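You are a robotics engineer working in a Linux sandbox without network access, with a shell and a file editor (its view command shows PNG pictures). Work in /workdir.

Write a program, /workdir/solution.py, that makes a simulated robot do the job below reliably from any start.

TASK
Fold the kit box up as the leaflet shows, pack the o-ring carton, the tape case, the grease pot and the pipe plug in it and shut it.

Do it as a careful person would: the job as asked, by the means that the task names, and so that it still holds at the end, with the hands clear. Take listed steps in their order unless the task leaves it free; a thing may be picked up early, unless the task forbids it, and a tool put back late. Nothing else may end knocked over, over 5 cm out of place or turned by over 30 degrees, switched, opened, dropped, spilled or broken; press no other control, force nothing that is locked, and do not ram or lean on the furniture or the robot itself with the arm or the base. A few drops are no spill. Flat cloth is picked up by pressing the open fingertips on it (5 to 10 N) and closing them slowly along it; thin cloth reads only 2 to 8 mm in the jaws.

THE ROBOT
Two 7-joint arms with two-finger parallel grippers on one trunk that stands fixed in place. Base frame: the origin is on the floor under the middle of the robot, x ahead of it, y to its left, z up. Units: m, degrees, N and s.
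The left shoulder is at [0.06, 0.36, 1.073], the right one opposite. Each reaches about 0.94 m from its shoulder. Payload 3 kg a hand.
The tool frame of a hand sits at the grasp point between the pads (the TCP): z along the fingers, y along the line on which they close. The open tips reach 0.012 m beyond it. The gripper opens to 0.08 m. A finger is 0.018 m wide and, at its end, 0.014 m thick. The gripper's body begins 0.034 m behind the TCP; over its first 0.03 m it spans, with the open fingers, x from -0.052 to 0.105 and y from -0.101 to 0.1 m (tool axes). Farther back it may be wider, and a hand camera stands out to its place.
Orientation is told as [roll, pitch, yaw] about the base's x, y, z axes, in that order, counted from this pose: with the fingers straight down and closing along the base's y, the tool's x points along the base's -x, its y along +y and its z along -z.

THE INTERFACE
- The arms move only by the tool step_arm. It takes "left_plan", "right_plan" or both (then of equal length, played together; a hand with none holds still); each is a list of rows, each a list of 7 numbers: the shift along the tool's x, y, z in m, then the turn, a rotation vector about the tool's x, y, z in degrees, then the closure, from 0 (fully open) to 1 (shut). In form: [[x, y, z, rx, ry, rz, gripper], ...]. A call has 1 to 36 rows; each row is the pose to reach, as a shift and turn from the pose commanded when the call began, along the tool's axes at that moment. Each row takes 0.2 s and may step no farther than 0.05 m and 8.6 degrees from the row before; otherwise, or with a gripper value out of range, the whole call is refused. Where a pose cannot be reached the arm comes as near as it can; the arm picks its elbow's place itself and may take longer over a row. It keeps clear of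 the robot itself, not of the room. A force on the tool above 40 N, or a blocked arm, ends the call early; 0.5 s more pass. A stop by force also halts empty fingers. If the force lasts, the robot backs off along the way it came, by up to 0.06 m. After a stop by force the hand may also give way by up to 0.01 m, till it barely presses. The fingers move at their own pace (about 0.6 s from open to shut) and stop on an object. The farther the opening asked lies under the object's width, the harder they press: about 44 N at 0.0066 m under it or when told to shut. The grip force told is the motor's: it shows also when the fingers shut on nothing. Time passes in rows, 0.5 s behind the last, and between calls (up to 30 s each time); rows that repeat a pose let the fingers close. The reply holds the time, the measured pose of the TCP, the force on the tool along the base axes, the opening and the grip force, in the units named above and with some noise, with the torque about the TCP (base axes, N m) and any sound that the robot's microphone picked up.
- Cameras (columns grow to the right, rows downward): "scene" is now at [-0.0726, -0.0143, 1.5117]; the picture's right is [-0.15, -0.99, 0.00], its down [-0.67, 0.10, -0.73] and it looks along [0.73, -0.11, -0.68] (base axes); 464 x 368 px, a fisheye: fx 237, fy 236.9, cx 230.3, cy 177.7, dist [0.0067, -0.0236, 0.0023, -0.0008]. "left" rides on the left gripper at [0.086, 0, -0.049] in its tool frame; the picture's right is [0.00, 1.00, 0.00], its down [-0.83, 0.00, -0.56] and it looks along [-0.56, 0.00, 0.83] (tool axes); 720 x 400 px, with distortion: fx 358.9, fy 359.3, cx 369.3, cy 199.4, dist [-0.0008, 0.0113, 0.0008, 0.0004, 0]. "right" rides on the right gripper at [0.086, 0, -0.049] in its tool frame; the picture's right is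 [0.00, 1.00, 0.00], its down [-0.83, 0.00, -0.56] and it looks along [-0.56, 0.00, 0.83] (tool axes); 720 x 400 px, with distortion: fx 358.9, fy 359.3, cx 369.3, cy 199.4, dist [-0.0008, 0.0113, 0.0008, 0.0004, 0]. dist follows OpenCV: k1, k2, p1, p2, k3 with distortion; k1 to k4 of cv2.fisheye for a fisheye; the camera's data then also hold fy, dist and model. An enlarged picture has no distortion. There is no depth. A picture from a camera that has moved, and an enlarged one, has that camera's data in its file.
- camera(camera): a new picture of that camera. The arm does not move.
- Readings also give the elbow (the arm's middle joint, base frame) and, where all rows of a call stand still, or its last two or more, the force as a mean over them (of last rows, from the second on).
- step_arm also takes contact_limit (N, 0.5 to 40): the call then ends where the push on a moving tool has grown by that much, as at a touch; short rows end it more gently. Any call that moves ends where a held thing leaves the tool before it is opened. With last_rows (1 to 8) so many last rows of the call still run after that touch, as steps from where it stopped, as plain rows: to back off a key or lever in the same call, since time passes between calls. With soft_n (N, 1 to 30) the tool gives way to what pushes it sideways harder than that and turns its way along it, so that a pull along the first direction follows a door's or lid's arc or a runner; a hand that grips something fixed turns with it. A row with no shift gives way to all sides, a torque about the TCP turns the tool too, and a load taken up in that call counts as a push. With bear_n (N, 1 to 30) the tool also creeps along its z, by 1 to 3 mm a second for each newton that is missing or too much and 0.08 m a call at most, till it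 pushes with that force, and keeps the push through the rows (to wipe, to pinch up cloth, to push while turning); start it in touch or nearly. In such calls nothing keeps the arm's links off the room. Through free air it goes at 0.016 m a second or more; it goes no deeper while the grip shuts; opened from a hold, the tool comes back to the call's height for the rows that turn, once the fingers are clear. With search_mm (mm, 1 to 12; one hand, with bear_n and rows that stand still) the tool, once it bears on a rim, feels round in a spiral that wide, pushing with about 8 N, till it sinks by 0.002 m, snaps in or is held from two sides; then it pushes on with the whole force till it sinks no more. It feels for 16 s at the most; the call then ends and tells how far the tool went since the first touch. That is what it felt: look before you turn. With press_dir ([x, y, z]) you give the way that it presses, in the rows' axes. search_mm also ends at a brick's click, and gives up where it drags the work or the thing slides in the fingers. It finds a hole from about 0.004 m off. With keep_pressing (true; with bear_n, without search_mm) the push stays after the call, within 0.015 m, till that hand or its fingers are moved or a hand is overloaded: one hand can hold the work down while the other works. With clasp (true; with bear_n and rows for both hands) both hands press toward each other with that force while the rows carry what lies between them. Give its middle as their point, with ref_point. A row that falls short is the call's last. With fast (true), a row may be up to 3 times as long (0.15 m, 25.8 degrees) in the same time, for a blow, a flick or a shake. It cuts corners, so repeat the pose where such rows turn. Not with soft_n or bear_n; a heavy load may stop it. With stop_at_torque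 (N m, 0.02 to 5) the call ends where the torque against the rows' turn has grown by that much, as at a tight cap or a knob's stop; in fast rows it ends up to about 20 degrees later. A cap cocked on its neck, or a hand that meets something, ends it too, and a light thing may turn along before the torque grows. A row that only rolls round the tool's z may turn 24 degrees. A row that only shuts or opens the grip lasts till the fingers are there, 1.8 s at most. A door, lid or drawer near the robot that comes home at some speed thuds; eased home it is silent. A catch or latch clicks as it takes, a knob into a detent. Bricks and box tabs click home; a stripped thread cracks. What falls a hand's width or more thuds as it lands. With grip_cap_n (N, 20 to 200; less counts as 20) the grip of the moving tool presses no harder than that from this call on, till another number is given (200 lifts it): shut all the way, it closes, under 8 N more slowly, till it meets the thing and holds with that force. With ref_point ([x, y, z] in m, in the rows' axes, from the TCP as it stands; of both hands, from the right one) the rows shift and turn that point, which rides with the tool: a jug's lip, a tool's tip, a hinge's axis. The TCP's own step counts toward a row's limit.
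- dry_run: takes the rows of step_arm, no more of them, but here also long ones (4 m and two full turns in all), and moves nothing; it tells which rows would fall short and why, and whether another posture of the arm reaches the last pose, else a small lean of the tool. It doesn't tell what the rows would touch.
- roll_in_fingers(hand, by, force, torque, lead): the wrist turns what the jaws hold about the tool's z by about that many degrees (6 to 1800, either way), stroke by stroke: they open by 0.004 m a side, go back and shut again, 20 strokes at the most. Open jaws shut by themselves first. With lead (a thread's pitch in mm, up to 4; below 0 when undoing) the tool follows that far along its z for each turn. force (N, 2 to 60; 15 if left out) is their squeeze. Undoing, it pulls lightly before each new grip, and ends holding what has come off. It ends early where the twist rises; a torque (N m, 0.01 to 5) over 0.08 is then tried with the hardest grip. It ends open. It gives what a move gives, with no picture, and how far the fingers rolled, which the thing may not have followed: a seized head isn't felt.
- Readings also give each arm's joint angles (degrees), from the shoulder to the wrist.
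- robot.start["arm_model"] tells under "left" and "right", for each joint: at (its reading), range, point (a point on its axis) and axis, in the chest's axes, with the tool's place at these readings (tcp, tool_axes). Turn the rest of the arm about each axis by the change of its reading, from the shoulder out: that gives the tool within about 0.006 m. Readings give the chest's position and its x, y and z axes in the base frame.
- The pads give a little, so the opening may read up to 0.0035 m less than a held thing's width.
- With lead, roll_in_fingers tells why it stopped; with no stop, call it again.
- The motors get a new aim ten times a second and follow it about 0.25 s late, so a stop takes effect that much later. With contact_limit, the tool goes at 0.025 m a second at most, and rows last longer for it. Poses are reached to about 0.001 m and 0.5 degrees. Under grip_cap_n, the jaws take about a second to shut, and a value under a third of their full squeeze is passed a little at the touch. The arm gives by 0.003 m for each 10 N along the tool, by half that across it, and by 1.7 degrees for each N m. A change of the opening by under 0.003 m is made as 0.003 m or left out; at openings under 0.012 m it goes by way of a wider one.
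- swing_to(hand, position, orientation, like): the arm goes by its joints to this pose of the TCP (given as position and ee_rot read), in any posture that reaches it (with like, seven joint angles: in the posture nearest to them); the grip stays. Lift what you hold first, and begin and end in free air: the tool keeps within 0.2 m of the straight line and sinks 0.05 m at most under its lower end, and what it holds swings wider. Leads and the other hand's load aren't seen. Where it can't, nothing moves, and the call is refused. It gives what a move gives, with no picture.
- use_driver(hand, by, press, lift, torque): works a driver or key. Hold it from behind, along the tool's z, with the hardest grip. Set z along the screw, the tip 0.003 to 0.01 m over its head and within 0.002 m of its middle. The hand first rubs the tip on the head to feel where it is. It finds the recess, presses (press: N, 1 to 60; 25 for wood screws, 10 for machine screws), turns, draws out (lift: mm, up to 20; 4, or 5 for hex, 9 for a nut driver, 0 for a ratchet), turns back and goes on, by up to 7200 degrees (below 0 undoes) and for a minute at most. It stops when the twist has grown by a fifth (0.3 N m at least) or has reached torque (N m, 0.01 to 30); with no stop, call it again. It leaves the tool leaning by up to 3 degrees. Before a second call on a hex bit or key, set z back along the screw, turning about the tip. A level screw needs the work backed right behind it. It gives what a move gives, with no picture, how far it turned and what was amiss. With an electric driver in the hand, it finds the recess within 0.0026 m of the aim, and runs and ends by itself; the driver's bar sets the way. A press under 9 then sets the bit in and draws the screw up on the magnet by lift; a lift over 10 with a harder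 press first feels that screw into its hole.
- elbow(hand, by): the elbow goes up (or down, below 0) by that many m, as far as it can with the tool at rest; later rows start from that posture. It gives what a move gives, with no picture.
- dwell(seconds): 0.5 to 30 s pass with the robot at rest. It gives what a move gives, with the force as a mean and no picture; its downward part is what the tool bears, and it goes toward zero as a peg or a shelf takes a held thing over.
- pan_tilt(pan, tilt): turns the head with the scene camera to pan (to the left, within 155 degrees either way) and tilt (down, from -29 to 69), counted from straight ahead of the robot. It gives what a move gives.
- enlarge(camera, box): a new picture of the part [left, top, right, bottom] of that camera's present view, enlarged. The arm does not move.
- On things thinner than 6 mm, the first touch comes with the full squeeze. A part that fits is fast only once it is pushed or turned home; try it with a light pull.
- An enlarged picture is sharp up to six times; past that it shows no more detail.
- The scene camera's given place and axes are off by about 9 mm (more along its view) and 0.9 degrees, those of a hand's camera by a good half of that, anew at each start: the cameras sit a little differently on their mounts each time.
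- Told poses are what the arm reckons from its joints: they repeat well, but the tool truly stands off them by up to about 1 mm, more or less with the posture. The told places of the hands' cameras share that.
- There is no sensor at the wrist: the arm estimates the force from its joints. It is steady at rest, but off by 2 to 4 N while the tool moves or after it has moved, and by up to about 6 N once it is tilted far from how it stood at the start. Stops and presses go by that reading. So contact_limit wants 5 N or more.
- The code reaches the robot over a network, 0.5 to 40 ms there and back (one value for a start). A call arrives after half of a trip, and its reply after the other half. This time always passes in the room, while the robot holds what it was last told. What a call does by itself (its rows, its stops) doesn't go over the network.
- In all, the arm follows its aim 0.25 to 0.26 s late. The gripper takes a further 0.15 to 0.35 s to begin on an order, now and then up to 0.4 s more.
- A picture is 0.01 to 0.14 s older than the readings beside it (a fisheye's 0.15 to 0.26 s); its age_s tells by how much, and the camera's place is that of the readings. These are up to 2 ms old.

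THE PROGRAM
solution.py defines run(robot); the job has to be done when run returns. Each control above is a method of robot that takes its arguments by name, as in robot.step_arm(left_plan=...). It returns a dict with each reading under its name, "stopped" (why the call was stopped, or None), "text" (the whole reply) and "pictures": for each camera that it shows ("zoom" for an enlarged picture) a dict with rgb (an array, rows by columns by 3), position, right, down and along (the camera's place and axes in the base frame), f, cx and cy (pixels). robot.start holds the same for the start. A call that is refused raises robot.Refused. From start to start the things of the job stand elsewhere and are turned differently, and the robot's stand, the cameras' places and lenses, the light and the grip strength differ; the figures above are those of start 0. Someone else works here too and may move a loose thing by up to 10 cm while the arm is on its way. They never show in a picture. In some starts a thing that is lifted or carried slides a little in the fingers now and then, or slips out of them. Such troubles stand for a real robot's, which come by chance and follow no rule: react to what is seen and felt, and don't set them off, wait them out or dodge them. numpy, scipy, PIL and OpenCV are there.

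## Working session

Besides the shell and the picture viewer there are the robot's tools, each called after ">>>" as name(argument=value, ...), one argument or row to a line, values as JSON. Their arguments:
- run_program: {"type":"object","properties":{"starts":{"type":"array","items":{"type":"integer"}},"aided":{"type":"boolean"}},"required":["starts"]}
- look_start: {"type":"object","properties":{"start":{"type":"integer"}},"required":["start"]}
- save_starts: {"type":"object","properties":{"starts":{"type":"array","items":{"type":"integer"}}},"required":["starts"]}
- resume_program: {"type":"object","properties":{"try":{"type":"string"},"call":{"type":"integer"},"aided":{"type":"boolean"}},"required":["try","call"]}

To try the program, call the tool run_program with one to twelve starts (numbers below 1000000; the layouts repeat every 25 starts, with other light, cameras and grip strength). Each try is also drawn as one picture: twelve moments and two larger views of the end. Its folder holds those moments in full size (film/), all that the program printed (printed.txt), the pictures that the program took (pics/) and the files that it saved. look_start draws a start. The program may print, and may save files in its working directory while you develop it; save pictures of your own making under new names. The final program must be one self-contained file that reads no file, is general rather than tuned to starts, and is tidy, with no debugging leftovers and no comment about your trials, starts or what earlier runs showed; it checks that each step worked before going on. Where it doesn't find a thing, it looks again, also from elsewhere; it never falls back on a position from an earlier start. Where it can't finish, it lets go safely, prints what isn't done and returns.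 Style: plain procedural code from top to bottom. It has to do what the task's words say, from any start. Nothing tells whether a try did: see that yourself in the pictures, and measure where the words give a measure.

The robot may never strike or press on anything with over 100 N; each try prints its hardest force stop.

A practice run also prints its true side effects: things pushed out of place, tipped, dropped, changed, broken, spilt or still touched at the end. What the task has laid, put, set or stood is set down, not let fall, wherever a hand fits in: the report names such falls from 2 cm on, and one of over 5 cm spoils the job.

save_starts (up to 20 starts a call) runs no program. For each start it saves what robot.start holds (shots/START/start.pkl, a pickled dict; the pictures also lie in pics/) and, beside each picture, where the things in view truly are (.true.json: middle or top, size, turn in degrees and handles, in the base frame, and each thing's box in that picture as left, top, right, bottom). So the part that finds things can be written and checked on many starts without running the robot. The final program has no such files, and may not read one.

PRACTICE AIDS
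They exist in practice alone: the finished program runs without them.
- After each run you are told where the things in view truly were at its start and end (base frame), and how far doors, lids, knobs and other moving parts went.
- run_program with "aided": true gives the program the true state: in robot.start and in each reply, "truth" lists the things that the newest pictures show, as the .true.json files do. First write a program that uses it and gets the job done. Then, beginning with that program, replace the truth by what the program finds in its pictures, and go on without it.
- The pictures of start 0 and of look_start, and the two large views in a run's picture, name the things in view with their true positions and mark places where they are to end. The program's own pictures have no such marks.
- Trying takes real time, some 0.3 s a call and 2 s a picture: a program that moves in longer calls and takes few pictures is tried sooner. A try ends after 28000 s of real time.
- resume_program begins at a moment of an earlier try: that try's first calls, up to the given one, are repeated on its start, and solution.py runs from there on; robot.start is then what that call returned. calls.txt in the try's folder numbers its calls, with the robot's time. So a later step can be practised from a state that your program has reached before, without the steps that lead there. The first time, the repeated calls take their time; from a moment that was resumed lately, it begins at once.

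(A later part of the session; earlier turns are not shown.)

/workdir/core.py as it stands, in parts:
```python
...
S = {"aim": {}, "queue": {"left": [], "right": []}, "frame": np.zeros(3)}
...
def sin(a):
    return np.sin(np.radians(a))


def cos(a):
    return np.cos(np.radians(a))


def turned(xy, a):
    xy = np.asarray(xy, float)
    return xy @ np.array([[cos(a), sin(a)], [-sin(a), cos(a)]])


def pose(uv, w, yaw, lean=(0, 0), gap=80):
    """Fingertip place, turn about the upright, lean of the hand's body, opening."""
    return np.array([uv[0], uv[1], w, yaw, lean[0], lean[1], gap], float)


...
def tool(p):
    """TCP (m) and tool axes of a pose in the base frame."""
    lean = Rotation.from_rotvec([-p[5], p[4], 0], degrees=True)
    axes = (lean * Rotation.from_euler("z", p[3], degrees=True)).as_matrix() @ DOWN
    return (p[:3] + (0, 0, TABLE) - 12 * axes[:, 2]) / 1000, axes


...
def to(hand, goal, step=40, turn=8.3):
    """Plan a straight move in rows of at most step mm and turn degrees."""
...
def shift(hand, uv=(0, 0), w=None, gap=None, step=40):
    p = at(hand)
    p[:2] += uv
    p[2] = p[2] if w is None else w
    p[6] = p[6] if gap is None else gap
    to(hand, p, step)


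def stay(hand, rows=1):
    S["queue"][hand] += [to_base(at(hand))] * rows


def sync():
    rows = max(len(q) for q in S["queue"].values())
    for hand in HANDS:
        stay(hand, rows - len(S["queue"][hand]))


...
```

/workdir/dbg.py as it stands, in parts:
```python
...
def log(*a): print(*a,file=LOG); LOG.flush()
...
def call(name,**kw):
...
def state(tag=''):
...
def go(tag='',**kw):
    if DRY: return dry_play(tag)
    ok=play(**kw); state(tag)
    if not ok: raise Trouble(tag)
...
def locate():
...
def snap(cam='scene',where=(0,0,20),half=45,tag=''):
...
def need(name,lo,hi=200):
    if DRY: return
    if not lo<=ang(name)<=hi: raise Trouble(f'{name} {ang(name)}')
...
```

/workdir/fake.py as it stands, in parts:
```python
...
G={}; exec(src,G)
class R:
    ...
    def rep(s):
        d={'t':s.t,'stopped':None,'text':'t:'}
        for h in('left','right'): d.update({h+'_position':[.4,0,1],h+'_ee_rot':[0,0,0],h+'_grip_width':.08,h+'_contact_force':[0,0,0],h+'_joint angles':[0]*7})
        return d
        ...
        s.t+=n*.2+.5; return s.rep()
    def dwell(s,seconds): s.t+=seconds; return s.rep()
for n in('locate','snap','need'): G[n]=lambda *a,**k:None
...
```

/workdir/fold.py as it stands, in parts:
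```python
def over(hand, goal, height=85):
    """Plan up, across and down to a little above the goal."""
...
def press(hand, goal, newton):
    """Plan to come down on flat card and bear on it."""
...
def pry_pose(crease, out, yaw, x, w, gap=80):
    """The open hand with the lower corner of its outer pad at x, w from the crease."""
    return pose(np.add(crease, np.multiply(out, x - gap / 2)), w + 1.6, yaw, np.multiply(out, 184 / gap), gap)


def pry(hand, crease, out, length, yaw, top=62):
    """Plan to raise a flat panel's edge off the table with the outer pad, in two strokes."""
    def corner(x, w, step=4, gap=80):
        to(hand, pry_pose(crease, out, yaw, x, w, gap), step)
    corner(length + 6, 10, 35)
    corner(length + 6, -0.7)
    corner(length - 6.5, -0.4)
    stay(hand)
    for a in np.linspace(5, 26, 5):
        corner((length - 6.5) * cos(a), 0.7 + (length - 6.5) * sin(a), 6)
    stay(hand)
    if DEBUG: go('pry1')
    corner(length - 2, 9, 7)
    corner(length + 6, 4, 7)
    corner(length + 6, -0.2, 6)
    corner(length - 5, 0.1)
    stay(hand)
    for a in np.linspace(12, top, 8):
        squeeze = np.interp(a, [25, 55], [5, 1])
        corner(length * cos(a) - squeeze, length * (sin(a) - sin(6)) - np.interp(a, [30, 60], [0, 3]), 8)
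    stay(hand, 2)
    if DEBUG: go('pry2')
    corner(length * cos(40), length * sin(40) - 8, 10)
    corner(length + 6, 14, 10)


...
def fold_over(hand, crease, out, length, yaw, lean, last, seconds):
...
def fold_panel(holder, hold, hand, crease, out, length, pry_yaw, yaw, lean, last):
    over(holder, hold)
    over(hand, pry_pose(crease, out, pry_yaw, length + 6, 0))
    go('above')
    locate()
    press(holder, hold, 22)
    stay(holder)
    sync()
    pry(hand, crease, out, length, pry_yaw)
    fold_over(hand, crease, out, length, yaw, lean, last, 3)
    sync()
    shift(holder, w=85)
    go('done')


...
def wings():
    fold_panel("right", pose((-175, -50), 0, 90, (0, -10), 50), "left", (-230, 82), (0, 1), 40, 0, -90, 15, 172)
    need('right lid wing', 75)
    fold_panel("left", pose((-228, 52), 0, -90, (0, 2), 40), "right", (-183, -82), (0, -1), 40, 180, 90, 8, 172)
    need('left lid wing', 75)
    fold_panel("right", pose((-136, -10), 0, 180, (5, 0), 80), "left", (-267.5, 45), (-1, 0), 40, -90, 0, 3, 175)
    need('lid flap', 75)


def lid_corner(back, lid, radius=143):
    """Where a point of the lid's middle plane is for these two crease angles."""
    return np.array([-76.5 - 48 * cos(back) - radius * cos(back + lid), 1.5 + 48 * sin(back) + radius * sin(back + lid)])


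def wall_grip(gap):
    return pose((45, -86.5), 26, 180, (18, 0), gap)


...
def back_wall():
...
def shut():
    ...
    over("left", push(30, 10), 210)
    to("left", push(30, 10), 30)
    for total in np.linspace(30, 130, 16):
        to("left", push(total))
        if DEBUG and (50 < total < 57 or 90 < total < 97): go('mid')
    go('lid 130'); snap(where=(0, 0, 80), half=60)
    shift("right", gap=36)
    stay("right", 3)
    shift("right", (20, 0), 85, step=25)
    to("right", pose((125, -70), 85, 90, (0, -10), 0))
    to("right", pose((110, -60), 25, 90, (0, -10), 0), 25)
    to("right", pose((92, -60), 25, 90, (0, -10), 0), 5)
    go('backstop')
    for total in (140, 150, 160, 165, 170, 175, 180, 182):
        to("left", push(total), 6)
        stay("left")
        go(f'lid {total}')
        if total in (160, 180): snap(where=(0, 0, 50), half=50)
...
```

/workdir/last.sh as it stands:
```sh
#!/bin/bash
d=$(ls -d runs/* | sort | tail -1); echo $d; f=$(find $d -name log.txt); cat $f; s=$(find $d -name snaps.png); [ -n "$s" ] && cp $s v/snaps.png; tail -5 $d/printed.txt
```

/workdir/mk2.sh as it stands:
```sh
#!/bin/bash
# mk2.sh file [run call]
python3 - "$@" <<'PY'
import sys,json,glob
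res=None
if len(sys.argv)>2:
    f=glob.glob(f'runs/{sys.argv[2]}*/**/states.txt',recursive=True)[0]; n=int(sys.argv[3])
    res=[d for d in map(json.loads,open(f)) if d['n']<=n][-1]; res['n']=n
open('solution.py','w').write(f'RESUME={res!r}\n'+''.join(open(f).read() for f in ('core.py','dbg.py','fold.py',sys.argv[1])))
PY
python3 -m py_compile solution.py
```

```bash
cd /workdir && cat $(find runs/031* -name log.txt) | cut -c1-260; cat $(find runs/030* -name log.txt) | cut -c1-250
```

```text
frame [ 620.8 -129.4  -43. ] 9
#53 tabs t=146 R[73.   0.2 75.2] F[-1. -2. -1.] g79.5 q[ 60 -57  58 -88] | FW=90 IW=108 LBE=86 LFE=90 LS=88 RBE=86 RS=88 WT=70 box[ 1. -0.  2.] y0 t0
frame [ 620.8 -129.4  -43. ] 9
#54 w50 t=148 R[72.7  0.  53.2] F[-2. -4.  8.] g79.5 q[ 58 -58  57 -88] |  box[ 1. -0.  2.] y0 t0
#55 w47 t=149 R[72.7  0.  53.1] F[-2. -6. 13.] g79.5 q[ 58 -58  56 -88] |  box[ 1. -0.  2.] y0 t0
#56 w44 t=151 R[72.8  0.  53. ] F[-3. -8. 19.] g79.5 q[ 58 -58  56 -88] |  box[-0.  0.  2.] y0 t0
#57 w42 t=152 R[72.9  0.1 52.9] F[-3. -9. 24.] g79.5 q[ 58 -58  56 -88] |  box[-0.  0.  2.] y0 t0
#58 seated t=153 R[72.9 -0.7 74.2] F[-0.  0. -2.] g79.5 q[ 59 -56  58 -88] |  box[-0.  0.  2.] y0 t0
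#61 above t=156 L[-229.9   88.3   85. ] F[-0.  1. -0.] g80.1 q[ 28 -13  32  -4] R[-174.9  -50.9   84.9] F[-1.  1. -1.] g49.6 q[ 57 -52  24  28] |  box[-0.  0.  2.] y0 t0
frame [ 621.1 -129.4  -43.1] 8
#62 pry1 t=162 L[-231.    78.1   16.7] F[-3. 14.  0.] g80.1 q[ 23 -22  25   4] R[-175.   -50.2    4.3] F[ 1. -7. 24.] g49.6 q[ 40 -70  19  40] | RLW=22 box[-0.  2.  2.] y0 t0
#63 pry2 t=166 L[-230.    63.2   31.5] F[-1. 10.  4.] g80.1 q[ 24 -21  26   4] | RLW=58 box[-0.  2.  2.] y0 t0
#65 folded t=178 L[-229.6   62.8    7.9] F[-2.  3.  8.] g0.0 q[ 45 -29  30 -88] | IW=106 RLW=165 box[-0.  2.  2.] y0 t0
#66 done t=181 L[-229.7  112.    85.2] F[-1.  3.  0.] g0.0 q[ 55 -21  41 -96] R[-174.7  -50.5   84.5] F[-0.  1. -2.] g49.6 q[ 57 -52  24  27] | RLW=94 box[-0.  0.  2.] y0 t0
#67 above t=183 L[-227.9   52.7   85.1] F[0. 2. 0.] g40.0 q[ 49 -31  36 -78] R[-183.2  -88.6   85.2] F[-1. -0. -1.] g79.5 q[ 74 -60  43 -57] |  box[-0.  0.  2.] y0 t0
frame [ 620.9 -128.6  -42.7] 8
#68 pry1 t=189 L[-226.7   54.9    3.1] F[-3.  8. 19.] g39.8 q[ 36 -43  28 -69] R[-181.6  -76.2   14.4] F[  3. -11.  -2.] g80.1 q[ 58 -71  39 -52] | LLW=19 box[2. 4. 2.] y1 t0
   ! 69 right hand out of reach, approached as far as the arm can: row 16 (row 16: the arm would meet the other arm; short by 0.003 m and 0.0 degrees)
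#69 pry2 t=193 R[-182.7  -70.7   23.1] F[  1. -10.  -5.] g80.1 q[ 59 -69  40 -53] | IW=62 LFE=88 LLW=37 LS=88 box[3. 5. 2.] y1 t0
TROUBLE pry2
real 91
frame [576.  -89.2 -43.2] 9
#24 ears t=78 L[-234.9    0.4   85.3] F[-0.  2. -2.] g80.1 q[ 30 -10  25   4] R[  94.6 -102.7   71.7] F[-0.  0. -1.] g36.1 q[   5   -2   30 -121] | LBE=-30 LFE=-27 LS=87 RS=87 box[-0.  0.  2.] y0 t0
frame [576.  -89.2 -43.2] 9
#25 ear27 t=83 L[-235.3   -0.4    2.8] F[-6.  2. 20.] g80.1 q[ 18 -28  15  17] R[115.3 -53.1   9.3] F[-1. -0. -2.] g36.1 q[   4   -5   28 -119] | LFE=29 box[ 1. -1.  2.] y0 t0
#26 ear t=86 R[ 38.7 -45.4  27.7] F[-1.  2. -1.] g35.8 q[   6   -6   27 -111] | LFE=165 LS=78 box[1. 0. 2.] y0 t0
#27 up t=88 R[ 95.  -25.5  71.7] F[-1.  1. -2.] g36.1 q[   5   -3   36 -116] | LFE=88 box[1. 0. 2.] y0 t0
#28 ear27 t=91 R[115.7  52.7   9.5] F[1. 2. 0.] g36.1 q[   4   -4   39 -114] |  box[ 1. -1.  2.] y0 t0
#29 ear t=94 R[39.4 44.8 28.4] F[-0.  0. -3.] g36.1 q[   6   -6   36 -108] | RS=80 box[ 1. -1.  2.] y0 t0
#30 up t=96 R[95.5 23.9 71.7] F[-0. -0. -1.] g36.1 q[   6   -5   40 -113] |  box[ 1. -1.  2.] y0 t0
#31 ear27 t=101 R[-116.4   52.5    8.9] F[-1.  1. -0.] g36.1 q[ 57 -65  53 -60] | RS=85 box[ 1. -1.  2.] y0 t0
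#32 ear t=104 R[-39.4  44.5  28.3] F[ 2. -0. -1.] g35.8 q[ 58 -63  54 -68] | RS=77 box[ 1. -1.  2.] y0 t0
#33 up t=106 R[-95.6  24.   72.3] F[-0.  1. -2.] g36.1 q[ 64 -60  54 -63] |  box[ 1. -1.  2.] y0 t0
#34 ear27 t=109 R[-116.7  -53.2    9.2] F[-1.  1. -2.] g36.1 q[ 59 -70  45 -54] | LBE=29 LS=84 box[ 1. -1.  2.] y0 t0
#35 ear t=112 R[-40.  -45.4  28.4] F[ 0.  2. -1.] g35.8 q[ 60 -66  47 -65] | LBE=162 LS=77 box[ 1. -1.  2.] y0 t0
#36 up t=114 R[-95.6 -25.3  71.3] F[-1. -0. -0.] g36.1 q[ 67 -61  51 -61] | LBE=87 box[ 1. -1.  2.] y0 t0
#37 tap t=117 R[ 19.8 -68.4  29.6] F[ 1. -2. -2.] g36.1 q[ 61 -66  48 -72] | LS=92 box[1. 0. 2.] y0 t0
#38 ears done t=119 L[-235.3   -0.3   84.7] F[-1.  2. -1.] g80.1 q[ 31 -10  26   4] R[ 20.  -84.3  71.7] F[-2.  1. -1.] g36.1 q[ 68 -62  49 -74] | LS=88 box[1. 0. 2.] y0 t0
#41 front t=122 L[-35.1  90.1  85.1] F[0. 1. 0.] g44.0 q[ 24 -21  30   3] R[203.1 -44.9  84.2] F[-1.  0. -3.] g0.0 q[ 53 -32  63 -22] | RBE=87 RFE=88 box[1. 0. 2.] y0 t0
frame [577.  -89.7 -43.2] 9
#42 pinched t=124 L[-34.8  86.7  24.3] F[1. 2. 1.] g2.8 q[ 19 -25  24   6] R[203.4 -45.4  14.2] F[-1. -0. -1.] g0.0 q[ 49 -36  58 -22] | RS=90 box[1. 1. 2.] y0 t0
#43 pitched t=125 L[-38.7  85.8  30. ] F[-0.  2.  0.] g2.8 q[ 18 -27  12   8] | BW=8 box[-1. -1. 12.] y0 t8
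#44 level t=127 L[-35.4  86.6  24.6] F[-3.  2.  3.] g2.8 q[ 20 -25  24   5] R[178. -45.  30.] F[ 2. -0. -1.] g0.0 q[ 50 -36  56 -19] | FW=16 RS=92 box[-1. -0.  5.] y-1 t2
#45 upright t=130 R[ 92.6 -45.6  92.6] F[ 1. -0. -2.] g0.0 q[ 54 -43  46  -1] | FW=83 LFE=89 RFE=89 RS=90 box[-1. -1.  2.] y-1 t1
#46 roll45 t=132 R[ 78.3 -45.8  83. ] F[ 3. -2. -1.] g35.3 q[ 53 -44  44   0] | FW=91 LFE=91 RFE=91 box[-3. -0.  2.] y-1 t0
#47 flat t=133 R[ 64.9 -45.2  53.5] F[1. 0. 2.] g35.8 q[ 50 -47  41   3] | LS=89 box[-1. -0.  1.] y-1 t0
#49 45 t=135 R[ 70.1 -44.8  36.3] F[-2. -2.  8.] g36.1 q[ 48 -49  41   5] | IW=29 LS=90 RFE=90 WT=98 box[ 0. -0.  2.] y0 t0
#50 straddle t=136 R[ 69.8 -44.7  22. ] F[-3.  0.  4.] g36.4 q[ 46 -51  40   6] | IW=48 box[1. 1. 2.] y0 t0
#51 shut t=140 L[-34.8  86.3  24.5] F[1. 2. 0.] g44.5 q[ 19 -25  24   6] R[ 72.5 -44.9  21.5] F[-0.  0.  2.] g17.9 q[ 46 -50  40   4] | IW=78 WT=84 box[4. 1. 2.] y0 t0
#52 front done t=143 L[-34.7  86.5  84.9] F[ 1.  2. -0.] g44.5 q[ 23 -21  30   4] R[132.8 -45.1  84.9] F[-1.  0. -2.] g39.5 q[ 51 -44  48  -5] | FW=90 IW=108 LS=88 RS=88 WT=70 box[60.  1.  2.] y0 t0
real 186
```

```bash
cd /workdir && python3 - <<'E'
s=open('fold.py').read()
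s=s.replace('fold_panel("left", pose((-228, 52), 0, -90, (0, 2), 40), "right", (-183, -82)','fold_panel("left", pose((-228, 45), 0, -90, (0, 18), 40), "right", (-183, -82)')
open('fold.py','w').write(s)
E
cat > e1.py <<'E'
DEBUG=True
def job():
    to('right',pose((72.7,-45),90,90,gap=36)); go('turn')
    r=call('elbow',hand='right',by=0.3); log(r['text'][:200].replace('\n',' '), r['right_elbow'], r['right_joint angles']); state('elbow')
    locate()
    shift('right',w=25,step=25); stay('right'); shift('right',gap=0); stay('right',5)
    shift('right',(60,0),step=15); stay('right'); shift('right',gap=36); stay('right',3); shift('right',w=85); go('slid')
    S["frame"][:2] += turned((60, 0), S["frame"][2])
    wings()
    snap(where=(-150,0,20),half=60)
E
./mk2.sh e1.py 035 61 && python3 fake.py
```

```text
Traceback (most recent call last):
  File "/workdir/fake.py", line 25, in <module>
    r=R(); G['run'](r); print('sim time',r.t); print([l for l in open('log.txt') if 'TROUBLE' in l])
           ~~~~~~~~^^^
  File "<string>", line 242, in run
  File "<string>", line 588, in job
  File "<string>", line 137, in call
AttributeError: 'R' object has no attribute 'elbow'
```

```bash
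cd /workdir && python3 - <<'E'
s=open('fake.py').read()
s=s.replace("    def dwell(","    def elbow(s,**k): return s.rep()\n    def dwell(").replace("h+'_joint angles':[0]*7}","h+'_joint angles':[0]*7,h+'_elbow':[0,0,0],h+'_finger_force':0}")
open('fake.py','w').write(s)
E
python3 fake.py
```

```text
sim time 88.60000000000001
[]
```

>>> resume_program(
  try="035_start15",
  call=61,
  aided=true,
)

```text
start 15: the program ran to its end; ended at 252 s after 23 calls; force stops 0; side effects: none; picture: runs/036_start15/film.png
truly, at the start (base frame, m): kit box middle [0.621, -0.054, 0.761], turned 53.0 degrees; o-ring carton middle [0.851, -0.284, 0.775], turned -46.0 degrees; kit box inside top [0.62, -0.053, 0.763], turned 53.0 degrees; tape case middle [0.915, -0.352, 0.774], turned -46.0 degrees; grease pot middle [0.791, -0.343, 0.775], turned -46.0 degrees; pipe plug middle [0.856, -0.41, 0.775], turned -31.0 degrees; kit box back wall middle [0.54, 0.006, 0.761], turned to 0.0 degrees (shut 90.0, open 0.0); kit box right side middle [0.687, 0.035, 0.761], turned to -0.0 degrees (shut 90.0, open 0.0); kit box right back ear middle [0.606, 0.095, 0.761], turned to -0.0 degrees (shut 90.0, open 0.0); outlet tailpiece middle [0.753, 0.084, 0.791], turned -159.0 degrees; outlet union nut middle [0.746, 0.101, 0.791], turned 21.0 degrees; clear check valve middle [0.724, 0.158, 0.791], turned 21.0 degrees; kit box front wall middle [0.702, -0.114, 0.761], turned to 0.0 degrees (shut 90.0, open 0.0); kit box lid middle [0.463, 0.063, 0.761], turned to -0.0 degrees (shut 90.0, open 0.0); kit box right lid wing middle [0.521, 0.145, 0.761], turned to 0.0 degrees (shut 90.0, open 0.0); kit box right front ear middle [0.769, -0.026, 0.761], turned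 to 0.0 degrees (shut 90.0, open 0.0)
truly, at the end (base frame, m): kit box middle [0.627, -0.127, 0.762], turned 48.0 degrees; grease pot middle [0.791, -0.343, 0.775], turned -46.0 degrees; kit box lid flap middle [0.416, 0.066, 0.768], turned to 20.4 degrees (shut 90.0, open 0.0); kit box back wall middle [0.552, -0.059, 0.762], turned to -0.0 degrees (shut 90.0, open 0.0); kit box left back ear middle [0.531, -0.121, 0.786], turned to 86.3 degrees (shut 90.0, open 0.0); kit box lid middle [0.482, 0.006, 0.761], turned to 0.0 degrees (shut 90.0, open 0.0); kit box right back ear middle [0.612, -0.032, 0.786], turned to 86.4 degrees (shut 90.0, open 0.0); kit box left lid wing middle [0.425, -0.052, 0.78], turned to 94.1 degrees (shut 90.0, open 0.0); kit box right lid wing middle [0.534, 0.067, 0.78], turned to 93.9 degrees (shut 90.0, open 0.0); kit box left side middle [0.568, -0.191, 0.786], turned to 89.2 degrees (shut 90.0, open 0.0); kit box right side middle [0.685, -0.063, 0.786], turned to 89.2 degrees (shut 90.0, open 0.0); kit box wall top middle [0.681, -0.177, 0.81], turned to 89.3 degrees (shut 90.0, open 0.0); kit box inner wall middle [0.678, -0.174, 0.786], turned to 89.9 degrees (shut 90.0, open 0.0); kit box front wall middle [0.683, -0.179, 0.786], turned to 89.4 degrees (shut 90.0, open 0.0); kit box left front ear middle [0.642, -0.219, 0.786], turned to 89.6 degrees (shut 90.0, open 0.0); outlet tailpiece middle [0.753, 0.084, 0.791], turned -159.0 degrees
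truly, parts that move: kit box back wall turns from 90 (shut) to 0 (open) degrees: 0 at the start, -0.2 to 0 on the way, -0 at the end; kit box right side turns from 90 (shut) to 0 (open) degrees: -0 at the start, -0 to 90 on the way, 89.2 at the end; kit box right back ear turns from 90 (shut) to 0 (open) degrees: -0 at the start, -0 to 86.8 on the way, 86.4 at the end; kit box front wall turns from 90 (shut) to 0 (open) degrees: 0 at the start, 0 to 90.5 on the way, 89.4 at the end; kit box lid turns from 90 (shut) to 0 (open) degrees: -0 at the start, -0 to 3.5 on the way, 0 at the end; kit box right lid wing turns from 90 (shut) to 0 (open) degrees: 0 at the start, 0 to 165.4 on the way, 93.9 at the end; kit box right front ear turns from 90 (shut) to 0 (open) degrees: 0 at the start, 0 to 0 on the way, 0 at the end; kit box left front ear turns from 90 (shut) to 0 (open) degrees: 90 at the start, 89.5 to 90 on the way, 89.6 at the end
```

```bash
cd /workdir && ./last.sh | cut -c1-260
```

```text
runs/036_start15
#62 turn t=163 R[ 73.4 -45.   89.9] F[-1. -0. -2.] g36.1 q[ 53 -42  45   0] | FW=89 IW=89 LBE=86 LFE=90 LS=89 RBE=86 RS=89 WT=90 box[1. 2. 2.] y0 t0
t: 164.7 left_position: [0.5303, 0.0361, 0.8921] left_ee_rot: [0.0, 0.1, -43.1] left_contact_force: [1.1, 1.9, 0.5] left_moment: [-0.3, 0.2, 0.05] left_grip_width: 0.0801 left_finger_force: 0.0 left_j [0.2521, -0.3211, 1.3338] [6.0, 22.5, 13.0, 122.7, -8.1, 35
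#63 elbow t=165 R[ 73.  -44.9  90.4] F[-1.  1.  1.] g36.1 q[ 13  -8  36 -22] |  box[1. 2. 2.] y0 t0
frame [578.8 -88.8 -43.1] 9
#64 slid t=171 R[131.6 -47.3  85.5] F[ 0.  0. -1.] g35.6 q[ 12  -9  38 -27] | IW=90 WT=89 box[58. -1.  2.] y0 t0
#65 above t=172 L[-229.5   87.8   84.9] F[ 1.  2. -0.] g80.1 q[ 27 -12  32  -5] R[-175.5  -50.6   85.4] F[-1. -1. -2.] g49.6 q[ 18 -10  14  -2] |  box[-2. -1.  2.] y0 t0
frame [ 621.1 -128.7  -43.1] 9
#66 pry1 t=178 L[-231.3   78.3   17.5] F[-1. 15. -0.] g80.1 q[ 21 -20  24   2] R[-175.   -50.1    4.7] F[ -2. -10.  22.] g49.6 q[  8 -18   4   4] | RLW=23 box[-1.  2.  2.] y0 t0
#67 pry2 t=182 L[-229.8   62.9   32. ] F[-2.  8.  4.] g80.1 q[ 22 -18  25   2] | RLW=59 box[-1.  2.  2.] y0 t0
#69 folded t=195 L[-229.9   63.5    7.8] F[-1.  5.  7.] g0.0 q[ 43 -26  29 -90] | RLW=165 box[-1.  2.  2.] y0 t0
#70 done t=197 L[-230.   111.4   85.2] F[0. 4. 0.] g0.0 q[ 54 -18  40 -98] R[-174.3  -50.2   84.4] F[ 1.  1. -1.] g49.6 q[ 19 -10  14  -2] | RLW=94 box[-1.  1.  2.] y0 t0
#71 above t=200 L[-228.4   44.3   85.5] F[-1.  2.  1.] g40.0 q[ 57 -16  37 -94] R[-183.3  -88.3   84.8] F[-1. -1.  0.] g79.5 q[ 37 -17  24 -87] |  box[-1.  1.  2.] y0 t0
frame [ 621.4 -127.2  -42.6] 9
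#72 pry1 t=206 L[-226.9   46.9    5.5] F[-5.  3. 24.] g40.0 q[ 44 -24  29 -91] R[-182.3  -76.4   14.7] F[  3. -10.  -3.] g80.1 q[ 25 -33  18 -75] | LLW=20 box[0. 3. 2.] y1 t0
#73 pry2 t=210 R[-183.2  -63.5   30.1] F[ 1. -8.  3.] g80.1 q[ 28 -30  22 -77] | LLW=53 box[1. 4. 2.] y1 t0
#75 folded t=222 R[-183.   -62.8    7.8] F[-1. -0.  4.] g0.0 q[  8 -16   6   3] | LLW=167 box[1. 4. 2.] y1 t0
#76 done t=225 L[-228.6   45.2   85.3] F[ 0.  3. -0.] g40.0 q[ 57 -16  37 -93] R[-183.4 -112.1   84.8] F[-0. -0. -2.] g0.0 q[23 -3 13 -8] | LLW=94 box[0. 3. 2.] y1 t0
#77 above t=228 L[-273.5   44.9   84.9] F[-1.  2.  0.] g80.1 q[ 50 -28  27 -79] R[-135.7  -10.9   84.5] F[-2. -1. -1.] g79.8 q[ 34 -16  36 -94] |  box[0. 3. 2.] y1 t0
frame [ 623.8 -125.   -42.4] 9
#78 pry1 t=233 L[-262.5   45.9   15.1] F[-12.   5.   0.] g80.1 q[ 34 -43  23 -67] R[-132.2   -8.8    3.9] F[ 5. -2. 18.] g79.5 q[ 27 -24  29 -88] | lid=4 LF=4 box[ 4. -0.  2.] y-1 t0
#79 pry2 t=238 L[-249.5   46.    29.9] F[-14.   4.   4.] g80.1 q[ 37 -40  25 -70] | LF=47 box[ 6. -0.  2.] y-1 t0
#81 folded t=250 L[-248.9   44.5    5. ] F[-1.  2.  1.] g0.0 q[ 19 -29  16  13] | LF=20 box[4. 1. 2.] y-1 t0
#82 done t=252 L[-297.4   44.6   84.8] F[0. 1. 1.] g0.0 q[ 33 -11  21  -1] R[-136.   -10.4   84.6] F[-1.  0. -0.] g79.8 q[ 35 -16  37 -93] |  box[4. 1. 2.] y0 t0
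TROUBLE lid flap 20.4
real 144
```

```bash
cd /workdir && cat > e1.py <<'E'
DEBUG=True
def job():
    fold_panel("right", pose((-188, 0), 0, 180, (18, 0), 80), "left", (-267.5, 20), (-1, 0), 40, -90, 0, 3, 175)
    need('lid flap', 75)
    snap(where=(-150,0,20),half=60)
    back_wall()
    shut()
E
./mk2.sh e1.py 036 76 && python3 fake.py
```

```text
sim time 70.9
[]
```

>>> resume_program(
  try="036_start15",
  call=76,
  aided=true,
)

```text
start 15: the program ran to its end; ended at 229 s after 4 calls; force stops 1, the hardest at 40 N; side effects: none; picture: runs/037_start15/film.png
truly, at the start (base frame, m): kit box middle [0.621, -0.054, 0.761], turned 53.0 degrees; o-ring carton middle [0.851, -0.284, 0.775], turned -46.0 degrees; kit box inside top [0.62, -0.053, 0.763], turned 53.0 degrees; tape case middle [0.915, -0.352, 0.774], turned -46.0 degrees; grease pot middle [0.791, -0.343, 0.775], turned -46.0 degrees; pipe plug middle [0.856, -0.41, 0.775], turned -31.0 degrees; kit box back wall middle [0.54, 0.006, 0.761], turned to 0.0 degrees (shut 90.0, open 0.0); kit box right side middle [0.687, 0.035, 0.761], turned to -0.0 degrees (shut 90.0, open 0.0); kit box right back ear middle [0.606, 0.095, 0.761], turned to -0.0 degrees (shut 90.0, open 0.0); outlet tailpiece middle [0.753, 0.084, 0.791], turned -159.0 degrees; outlet union nut middle [0.746, 0.101, 0.791], turned 21.0 degrees; clear check valve middle [0.724, 0.158, 0.791], turned 21.0 degrees; kit box front wall middle [0.702, -0.114, 0.761], turned to 0.0 degrees (shut 90.0, open 0.0); kit box lid middle [0.463, 0.063, 0.761], turned to -0.0 degrees (shut 90.0, open 0.0); kit box right lid wing middle [0.521, 0.145, 0.761], turned to 0.0 degrees (shut 90.0, open 0.0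); kit box right front ear middle [0.769, -0.026, 0.761], turned to 0.0 degrees (shut 90.0, open 0.0)
truly, at the end (base frame, m): kit box middle [0.624, -0.125, 0.762], turned 48.0 degrees; kit box inside top [0.623, -0.124, 0.763], turned 48.0 degrees; grease pot middle [0.791, -0.343, 0.775], turned -46.0 degrees; kit box lid middle [0.479, 0.007, 0.761], turned to 0.0 degrees (shut 90.0, open 0.0); kit box left lid wing middle [0.422, -0.051, 0.78], turned to 94.1 degrees (shut 90.0, open 0.0); kit box lid flap middle [0.412, 0.068, 0.762], turned to 0.1 degrees (shut 90.0, open 0.0); kit box right lid wing middle [0.531, 0.069, 0.78], turned to 93.9 degrees (shut 90.0, open 0.0); kit box back wall middle [0.549, -0.057, 0.762], turned to -0.0 degrees (shut 90.0, open 0.0); kit box left back ear middle [0.528, -0.119, 0.786], turned to 86.3 degrees (shut 90.0, open 0.0); kit box right back ear middle [0.609, -0.03, 0.786], turned to 86.4 degrees (shut 90.0, open 0.0); kit box left side middle [0.565, -0.189, 0.786], turned to 89.2 degrees (shut 90.0, open 0.0); kit box right side middle [0.682, -0.061, 0.786], turned to 89.2 degrees (shut 90.0, open 0.0); kit box inner wall middle [0.675, -0.172, 0.786], turned to 89.9 degrees (shut 90.0, open 0.0); kit box wall top middle [0.678, -0.175, 0.81], turned to 89.3 degrees (shut 90.0, open 0.0); kit box front wall middle [0.681, -0.177, 0.786], turned to 89.4 degrees (shut 90.0, open 0.0); kit box right front ear middle [0.717, -0.132, 0.786], turned to 89.6 degrees (shut 90.0, open 0.0)
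truly, parts that move: kit box back wall turns from 90 (shut) to 0 (open) degrees: 0 at the start, -0.1 to 0 on the way, -0 at the end; kit box right side turns from 90 (shut) to 0 (open) degrees: -0 at the start, -0 to 89.2 on the way, 89.2 at the end; kit box right back ear turns from 90 (shut) to 0 (open) degrees: -0 at the start, -0 to 86.4 on the way, 86.4 at the end; kit box front wall turns from 90 (shut) to 0 (open) degrees: 0 at the start, 0 to 89.4 on the way, 89.4 at the end; kit box lid turns from 90 (shut) to 0 (open) degrees: -0 at the start, -0 to 0.1 on the way, 0 at the end; kit box right lid wing turns from 90 (shut) to 0 (open) degrees: 0 at the start, 0 to 165.4 on the way, 93.9 at the end; kit box right front ear turns from 90 (shut) to 0 (open) degrees: 0 at the start, 0 to 89.6 on the way, 89.6 at the end; kit box wall top turns from 90 (shut) to 0 (open) degrees: 90.5 at the start, 89.3 to 90.5 on the way, 89.3 at the end
```

```bash
cd /workdir && ./last.sh | cut -c1-260
```

```text
runs/037_start15
#77 above t=228 L[-275.7   27.3   85. ] F[-14.  16.   3.] g80.1 q[ 51 -25  24 -76] R[-181.1   -3.7   82.5] F[ 13. -18.  -3.] g79.8 q[  44   -3   36 -103] | FW=89 IW=90 LBE=86 LLW=94 LS=89 RBE=86 RFE=90 RLW=94 RS=89 WT=89 box[0. 3. 2.] y1 t0
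frame [ 623.8 -125.   -42.4] 9
   STOP 78 stopped in row 3 (right hand): the force on the tool passed its limit at 40 N (the readings are from after the stop) (hand on the other arm); the commanded pose is now the measured one
#78 pry1 t=229 L[-276.3   23.5   81.2] F[-1.  2. -1.] g80.1 q[ 50 -25  25 -76] R[-186.9   -3.    55. ] F[-2. -1. -1.] g79.8 q[  42   -5   32 -103] |  box[0. 0. 2.] y0 t0
TROUBLE pry1
real 6
```

```bash
cd /workdir && cat > clash.py <<'E'
# offline hand-hand clearance
import numpy as np
def cloud(gap):
    P=[]
    def box(x0,x1,y0,y1,h0,h1,s=8):
        g=np.stack(np.meshgrid(*[np.linspace(a,b,max(2,int((b-a)/s)+1)) for a,b in((x0,x1),(y0,y1),(h0,h1))],indexing='ij'),-1)
        m=np.ones(g.shape[:3],bool); m[1:-1,1:-1,1:-1]=False; P.append(g[m])
    for s in(1,-1):
        a,b=sorted((s*gap/2,s*(gap/2+14))); box(-9,9,a,b,0,23)
        a,b=sorted((s*gap/2,s*(gap/2+24))); box(-10,10,a,b,23,46)
    box(-24,24,-101,101,46,70); box(-32,32,-101,101,70,120)
    box(-52,-28,-15,15,46,96); box(24,105,-24,24,49,105)
    t=np.radians(np.arange(0,360,12))
    for h in range(120,260,10): P.append(np.c_[48*np.cos(t),48*np.sin(t),t*0+h])
    return np.concatenate(P)
def world(p,tool):
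    tcp,A=tool(p); c=cloud(p[6]); return tcp*1000+np.c_[c[:,0],c[:,1],12-c[:,2]]@A.T
def clearance(pl,pr,tool):
    if np.hypot(*(pl[:2]-pr[:2]))>330: return 99
    from scipy.spatial import cKDTree
    return cKDTree(world(pl,tool)).query(world(pr,tool),distance_upper_bound=99)[0].min().clip(0,99)
E
python3 - <<'E'
s=open('/workdir/fake.py').read()
s=s.replace("r=R(); G['run'](r)","""sys.path.insert(0,'/workdir'); import clash
play0=G['play']
def play(**k):
    S=G['S']; Q=S['queue']; n=max(map(len,Q.values())); worst=(99,)
    for i in range(n):
        p=[(Q[h][min(i,len(Q[h])-1)] if Q[h] else S['aim'][h]) for h in('left','right')]
        c=clash.clearance(*p,G['tool'])
        if c<worst[0]: worst=(c,G['to_frame'](p[0]).round(),G['to_frame'](p[1]).round())
    if worst[0]<10: print('CLOSE',round(worst[0]),*worst[1:])
    return play0(**k)
G['play']=play
r=R(); G['run'](r)""")
open('/workdir/fake.py','w').write(s)
E
cd /workdir; sed -i 's/pose((-188, 0), 0, 180, (18, 0), 80), "left", (-267.5, 20)/pose((-175, -56), 0, 90, (0, -5), 70), "left", (-267.5, 34)/' e1.py; ./mk2.sh e1.py 036 76 && python3 fake.py
```

```text
CLOSE 0 [-287.   34.   28.    0.   -3.    0.    0.] [-175.  -56.   -5.   90.   -0.   -5.   70.]
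CLOSE 1 [-298.   34.   85.    0.   -3.    0.    0.] [-175.  -56.   25.   90.   -0.   -5.   70.]
CLOSE 3 [-20.  45. 136. -90.   0.   0.   0.] [ 65. -87.  85. 180.  18.   0.  36.]
sim time 70.3
[]
```

```bash
cd /workdir && python3 - <<'E'
s=open('fold.py').read()
s=s.replace('''    if DEBUG: go('pry2')
    corner(length * cos(40), length * sin(40) - 8, 10)
    corner(length + 6, 14, 10)
''','''    if DEBUG: go('pry2')
''')
s=s.replace('''    pry(hand, crease, out, length, pry_yaw)
    fold_over(''','''    pry(hand, crease, out, length, pry_yaw)
    to(hand, pry_pose(crease, out, pry_yaw, length * cos(40), length * sin(40) - 8), 10)
    to(hand, pry_pose(crease, out, pry_yaw, length + 6, 14), 10)
    fold_over(''')
s=s.replace('''    fold_panel("right", pose((-136, -10), 0, 180, (5, 0), 80), "left", (-267.5, 45), (-1, 0), 40, -90, 0, 3, 175)
    need('lid flap', 75)
''','''

def flap():
    hold = pose((-148, -54), 0, 90, (0, -5), 80)
    crease, out = (-267.5, 40), (-1, 0)
    def pad(a):
        depth = np.interp(a, [60, 90], [8, 11])
        along = max(a, 90)
        x, w = turned((40, -1.5), a) - turned((depth, 0), along)
        return pry_pose(crease, out, -90, x, w + 1.5)
    over("right", hold)
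    over("left", pry_pose(crease, out, -90, 46, 0))
    go('above')
    locate()
    press("right", hold, 22)
    stay("right")
    sync()
    pry("left", crease, out, 40, -90)
    for a in [*np.linspace(72, 130, 7), *np.linspace(138, 176, 7)]:
        to("left", pad(a))
    stay("left", 15)
    if DEBUG: go('folded')
    for a in np.linspace(176, 85, 6)[1:]:
        to("left", pad(a))
    shift("left", w=85)
    sync()
    shift("right", w=85)
    go('flap done')
    need('lid flap', 75)
''')
open('fold.py','w').write(s)
E
cat > e1.py <<'E'
DEBUG=True
def job():
    flap()
    snap(where=(-150,0,20),half=60)
    back_wall()
    shut()
E
./mk2.sh e1.py 036 76 && python3 fake.py
```

```text
CLOSE 3 [-20.  45. 136. -90.   0.   0.   0.] [ 65. -87.  85. 180.  18.   0.  36.]
sim time 64.4
[]
```

```bash
cd /workdir && python3 - <<'E'
s=open('fold.py').read()
s=s.replace('''    shift("right", (20, 0), 85, step=25)
    to("right", pose((125, -70), 85, 90, (0, -10), 0))''','''    shift("right", (45, -15), 85, step=25)
    to("right", pose((125, -70), 85, 90, (0, -10), 0))''')
s=s.replace('''shift("right", (45, -15), 85, step=25)''','''shift("right", (10, 0), 58, step=25)
    shift("right", (40, -25), 85, step=25)''')
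open('fold.py','w').write(s)
E
./mk2.sh e1.py 036 76 && python3 fake.py
```

```text
CLOSE 7 [-20.  45. 136. -90.   0.   0.   0.] [ 55. -87.  58. 180.  18.   0.  36.]
sim time 64.80000000000001
[]
```

>>> resume_program(
  try="036_start15",
  call=76,
  aided=true,
)

```text
start 15: the program ran to its end; ended at 293 s after 31 calls; force stops 0; side effects: none; picture: runs/038_start15/film.png
truly, at the start (base frame, m): kit box middle [0.621, -0.054, 0.761], turned 53.0 degrees; o-ring carton middle [0.851, -0.284, 0.775], turned -46.0 degrees; kit box inside top [0.62, -0.053, 0.763], turned 53.0 degrees; tape case middle [0.915, -0.352, 0.774], turned -46.0 degrees; grease pot middle [0.791, -0.343, 0.775], turned -46.0 degrees; pipe plug middle [0.856, -0.41, 0.775], turned -31.0 degrees; kit box back wall middle [0.54, 0.006, 0.761], turned to 0.0 degrees (shut 90.0, open 0.0); kit box right side middle [0.687, 0.035, 0.761], turned to -0.0 degrees (shut 90.0, open 0.0); kit box right back ear middle [0.606, 0.095, 0.761], turned to -0.0 degrees (shut 90.0, open 0.0); outlet tailpiece middle [0.753, 0.084, 0.791], turned -159.0 degrees; outlet union nut middle [0.746, 0.101, 0.791], turned 21.0 degrees; clear check valve middle [0.724, 0.158, 0.791], turned 21.0 degrees; kit box front wall middle [0.702, -0.114, 0.761], turned to 0.0 degrees (shut 90.0, open 0.0); kit box lid middle [0.463, 0.063, 0.761], turned to -0.0 degrees (shut 90.0, open 0.0); kit box right lid wing middle [0.521, 0.145, 0.761], turned to 0.0 degrees (shut 90.0, open 0.0); kit box right front ear middle [0.769, -0.026, 0.761], turned to 0.0 degrees (shut 90.0, open 0.0)
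truly, at the end (base frame, m): kit box middle [0.621, -0.121, 0.761], turned 46.0 degrees; o-ring carton middle [0.851, -0.284, 0.775], turned -46.0 degrees; kit box inside top [0.62, -0.12, 0.763], turned 46.0 degrees; tape case middle [0.915, -0.352, 0.774], turned -46.0 degrees; grease pot middle [0.791, -0.343, 0.775], turned -46.0 degrees; pipe plug middle [0.856, -0.41, 0.775], turned -31.0 degrees; kit box wall top middle [0.674, -0.172, 0.81], turned to 89.2 degrees (shut 90.0, open 0.0); kit box left front ear middle [0.634, -0.213, 0.786], turned to 89.6 degrees (shut 90.0, open 0.0); kit box front wall middle [0.677, -0.175, 0.786], turned to 89.4 degrees (shut 90.0, open 0.0); kit box inner wall middle [0.671, -0.17, 0.786], turned to 89.9 degrees (shut 90.0, open 0.0); kit box left side middle [0.561, -0.184, 0.786], turned to 90.0 degrees (shut 90.0, open 0.0); kit box right front ear middle [0.714, -0.131, 0.786], turned to 89.6 degrees (shut 90.0, open 0.0); kit box right side middle [0.681, -0.059, 0.786], turned to 89.2 degrees (shut 90.0, open 0.0); kit box right back ear middle [0.609, -0.026, 0.786], turned to 86.8 degrees (shut 90.0, open 0.0); kit box left back ear middle [0.526, -0.112, 0.785], turned to 86.9 degrees (shut 90.0, open 0.0); kit box back wall middle [0.55, -0.053, 0.77], turned to 21.6 degrees (shut 90.0, open 0.0)
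truly, parts that move: kit box back wall turns from 90 (shut) to 0 (open) degrees: 0 at the start, -0.1 to 64.7 on the way, 21.6 at the end; kit box right side turns from 90 (shut) to 0 (open) degrees: -0 at the start, -0 to 89.2 on the way, 89.2 at the end; kit box right back ear turns from 90 (shut) to 0 (open) degrees: -0 at the start, -0 to 87.7 on the way, 86.8 at the end; kit box front wall turns from 90 (shut) to 0 (open) degrees: 0 at the start, 0 to 89.4 on the way, 89.4 at the end; kit box lid turns from 90 (shut) to 0 (open) degrees: -0 at the start, -0.9 to 11.8 on the way, -0.9 at the end; kit box right lid wing turns from 90 (shut) to 0 (open) degrees: 0 at the start, 0 to 93.9 on the way, 93.8 at the end; kit box right front ear turns from 90 (shut) to 0 (open) degrees: 0 at the start, 0 to 89.6 on the way, 89.6 at the end; kit box left lid wing turns from 90 (shut) to 0 (open) degrees: 94.1 at the start, 94.1 to 94.1 on the way, 94.1 at the end
```

```bash
cd /workdir && ./last.sh | cut -c1-260
```

```text
runs/038_start15
#77 above t=226 L[-273.1   40.1   85.6] F[ 0.  2. -2.] g80.1 q[ 50 -28  27 -78] R[-147.6  -54.5   84.6] F[-0. -1.  1.] g79.8 q[19 -9 22 -6] | LBE=86 LLW=94 RBE=86 RLW=94 RS=89 box[0. 3. 2.] y1 t0
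frame [ 623.8 -125.   -42.4] 7
#78 pry1 t=232 L[-258.    39.    17.5] F[-0.  2.  0.] g80.1 q[ 34 -43  23 -66] R[-145.2  -53.2    3.7] F[ 2. -6. 18.] g79.5 q[ 11 -18  13   0] | LF=3 box[4. 1. 2.] y-1 t0
#79 pry2 t=236 L[-247.1   40.    30.4] F[-6.  2.  3.] g80.1 q[ 37 -40  25 -69] | LF=56 box[4. 1. 2.] y-1 t0
#80 folded t=242 L[-198.    39.8    8.1] F[1. 1. 4.] g79.8 q[ 33 -42  28 -67] | LF=172 box[4. 1. 2.] y-1 t0
#81 flap done t=245 L[-232.4   39.9   85.1] F[-1.  1. -0.] g80.1 q[ 45 -30  31 -76] R[-147.7  -54.1   84.5] F[-1. -1. -3.] g79.8 q[ 20 -10  23  -6] | LF=97 box[ 3. -0.  2.] y-1 t0
#84 flap held t=251 L[-266.9   40.1   21.6] F[ 4. -0.  1.] g2.8 q[ 36 -40  25 -69] R[ 43.4 -86.3  25.4] F[-4.  2.  1.] g2.8 q[  34   -9   43 -123] | LF=90 box[1. 1. 2.] y0 t0
#85 mid t=253 L[-227.6   39.9  127. ] F[-1.  1. -1.] g2.8 q[ 47 -23  68 -80] | BW=22 lid=12 LF=75 box[ 3. -0.  4.] y-1 t2
#86 upright t=256 L[-114.3   39.7  203.1] F[-2. -0.  3.] g2.8 q[ 38 -27 115 -84] | BW=65 LBE=88 lid=11 LF=50 RBE=88 box[2. 1. 3.] y-1 t1
#88 back wall done t=260 L[-219.9   44.7  210.5] F[ 1.  3. -1.] g0.0 q[ 57  -6  48 -93] | BW=24 FW=89 IW=90 LBE=87 LS=90 LF=76 WT=89 box[ 3. -0.  2.] y0 t0
#89 mid t=263 L[-196.6   45.   145.9] F[-0.  2. -0.] g0.0 q[ 50 -23  44 -81] | BW=22 LF=101 box[2. 0. 2.] y0 t0
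#90 mid t=265 L[-78.3  44.3 168.8] F[-1.  1.  1.] g0.0 q[ 43 -29  58 -79] | LF=96 box[ 2. -1.  2.] y0 t0
#91 lid 130 t=267 L[-19.6  45.1 136. ] F[1. 2. 0.] g0.0 q[ 39 -32  63 -79] |  box[ 3. -0.  2.] y0 t0
#93 backstop t=273 R[ 92.3 -60.1  25.2] F[-0. -1. -0.] g0.0 q[ 13  -2  19 -37] | RBE=87 box[-5.  1.  1.] y-2 t0
#94 lid 140 t=275 L[ -5.5  44.5 122.7] F[-0.  0. -0.] g0.0 q[ 38 -33  64 -80] |  box[-5.  1.  1.] y-2 t0
#95 lid 150 t=276 L[  5.3  44.9 106.6] F[ 0.  1. -0.] g0.0 q[ 36 -33  64 -80] |  box[-5.  1.  1.] y-2 t0
#96 lid 160 t=278 L[14.5 44.5 88.8] F[-0.  2.  0.] g0.0 q[ 35 -34  64 -81] |  box[-5.  1.  1.] y-2 t0
#98 lid 165 t=279 L[17.1 44.9 80. ] F[-0.  1.  1.] g0.0 q[ 35 -34  64 -81] |  box[-5.  1.  1.] y-2 t0
#99 lid 170 t=280 L[19.3 44.4 70.8] F[0. 1. 1.] g0.0 q[ 35 -34  63 -81] |  box[-5.  1.  1.] y-2 t0
#100 lid 175 t=281 L[21.1 44.7 60.4] F[-0.  1.  0.] g0.0 q[ 34 -34  63 -81] |  box[-5.  1.  1.] y-2 t0
#101 lid 180 t=282 L[21.  44.7 51.2] F[0. 2. 1.] g0.0 q[ 34 -35  62 -81] |  box[-5.  1.  1.] y-2 t0
#103 lid 182 t=283 L[21.2 44.8 46.9] F[-1.  1. -0.] g0.0 q[ 34 -35  62 -81] |  box[-5.  1.  1.] y-2 t0
#104 held t=288 L[21.2 44.8 47. ] F[-1.  1. -0.] g0.0 q[ 34 -35  62 -81] |  box[-5.  1.  1.] y-2 t0
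#105 eased t=290 L[21.4 44.7 61.8] F[-0.  2. -1.] g0.0 q[ 34 -34  63 -81] |  box[-5.  1.  1.] y-2 t0
#106 free t=293 L[ 21.3  44.9 199.6] F[-1.  2.  0.] g0.0 q[ 37 -30  75 -83] R[111.7 -60.4 119.5] F[-1. -0. -2.] g0.0 q[ 16   0  30 -40] |  box[-5.  1.  1.] y-2 t0
real 115
```

```bash
cd /workdir && python3 - <<'E'
s=open('fold.py').read()
s=s[:s.index('def wall_grip')]+'''def wall_grip(gap, pitch=0):
    x, w = turned((-33, 26), -pitch)
    return pose((78 + x, -86.5), w + pitch / 9, 180, (12 + pitch, 0), gap)


def hold_wall():
    over("right", wall_grip(36))
    to("right", wall_grip(36), 25)
    stay("right")
    to("right", wall_grip(0))
    stay("right", 4)


def lid_pose(total, back=0):
    """The shut left hand behind the lid, when back wall and lid are turned by total degrees together."""
    wall = min(total, 88)
    if total < 90:
        x, w = lid_corner(wall, total - wall)
        w -= np.interp(total, [30, 50, 90], [11, 16, 19])
    else:
        x, w = lid_corner(wall, total - wall, np.interp(total, [90, 120], [124, 112]))
    return pose((x - 1.5 * sin(total) - 14 - back, 45), w + 1.5 * max(0, -cos(total)), -90, gap=0)


def back_wall():
    over("left", lid_pose(34, 32), 150)
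    hold_wall()
    to("right", wall_grip(0, 18), turn=4)
    stay("right")
    sync()
    to("left", lid_pose(34, 32), 25)
    to("left", lid_pose(34, 14), 8)
    go('pitched'); snap(where=(-100, 0, 60), half=70)
    for pitch in (15, 12, 9, 6, 3, 0):
        to("right", wall_grip(0, pitch))
        to("left", lid_pose(34, np.interp(pitch, [0, 6, 12, 18], [0, 10, 15, 14])))
    go('level')
    for total in np.linspace(34, 92, 11)[1:]:
        to("left", lid_pose(total))
    stay("left", 12)
    go('upright')
    for total in np.linspace(92, 40, 7)[1:]:
        to("left", lid_pose(total, 4))
    go('back wall done')


def shut():
    for total in np.linspace(40, 130, 15):
        to("left", lid_pose(total))
        if DEBUG and 90 < total < 97: go('mid')
    go('lid 130'); snap(where=(0, 0, 80), half=60)
    shift("right", gap=30)
    stay("right", 3)
    shift("right", (8, 0), 58, step=25)
    shift("right", (70, -40), 95, step=25)
    go('let go')
    for total in (140, 150, 160, 165, 170, 175, 180, 182):
        to("left", lid_pose(total), 6)
        stay("left")
        go(f'lid {total}')
        if total in (160, 180): snap(where=(0, 0, 50), half=50)
'''
open('fold.py','w').write(s)
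E
cat > e1.py <<'E'
DEBUG=True
def job():
    locate()
    back_wall()
    shut()
E
python3 - <<'E'
import numpy as np
for p in (18,12,6,0):
    # edge at height h fixed
    h=347*np.sin(np.radians(18))+2
    hx=78-154.5*np.cos(np.radians(p)); hw=154.5*np.sin(np.radians(p))+1.5
    print(p, hx-np.sqrt(192.5**2-(h-hw)**2), h)
print(-76.5-191*np.cos(np.radians(34)),191*np.sin(np.radians(34)))
E
```

```text
18 -251.8533957849296 109.22889704810675
12 -250.1545953801339 109.22889704810675
6 -244.97430808085315 109.22889704810675
0 -236.0328641402718 109.22889704810675
-234.84617635801294 106.80584456291265
```

```bash
cd /workdir && sed -i 's/\[0, 10, 15, 14\]/[0, 8.5, 13, 14]/' fold.py && ./mk2.sh e1.py 038 81 && python3 fake.py
```

```text
CLOSE 7 [-21.  45. 136. -90.   0.   0.   0.] [ 53. -87.  58. 180.  12.  -0.  30.]
sim time 31.500000000000007
[]
```

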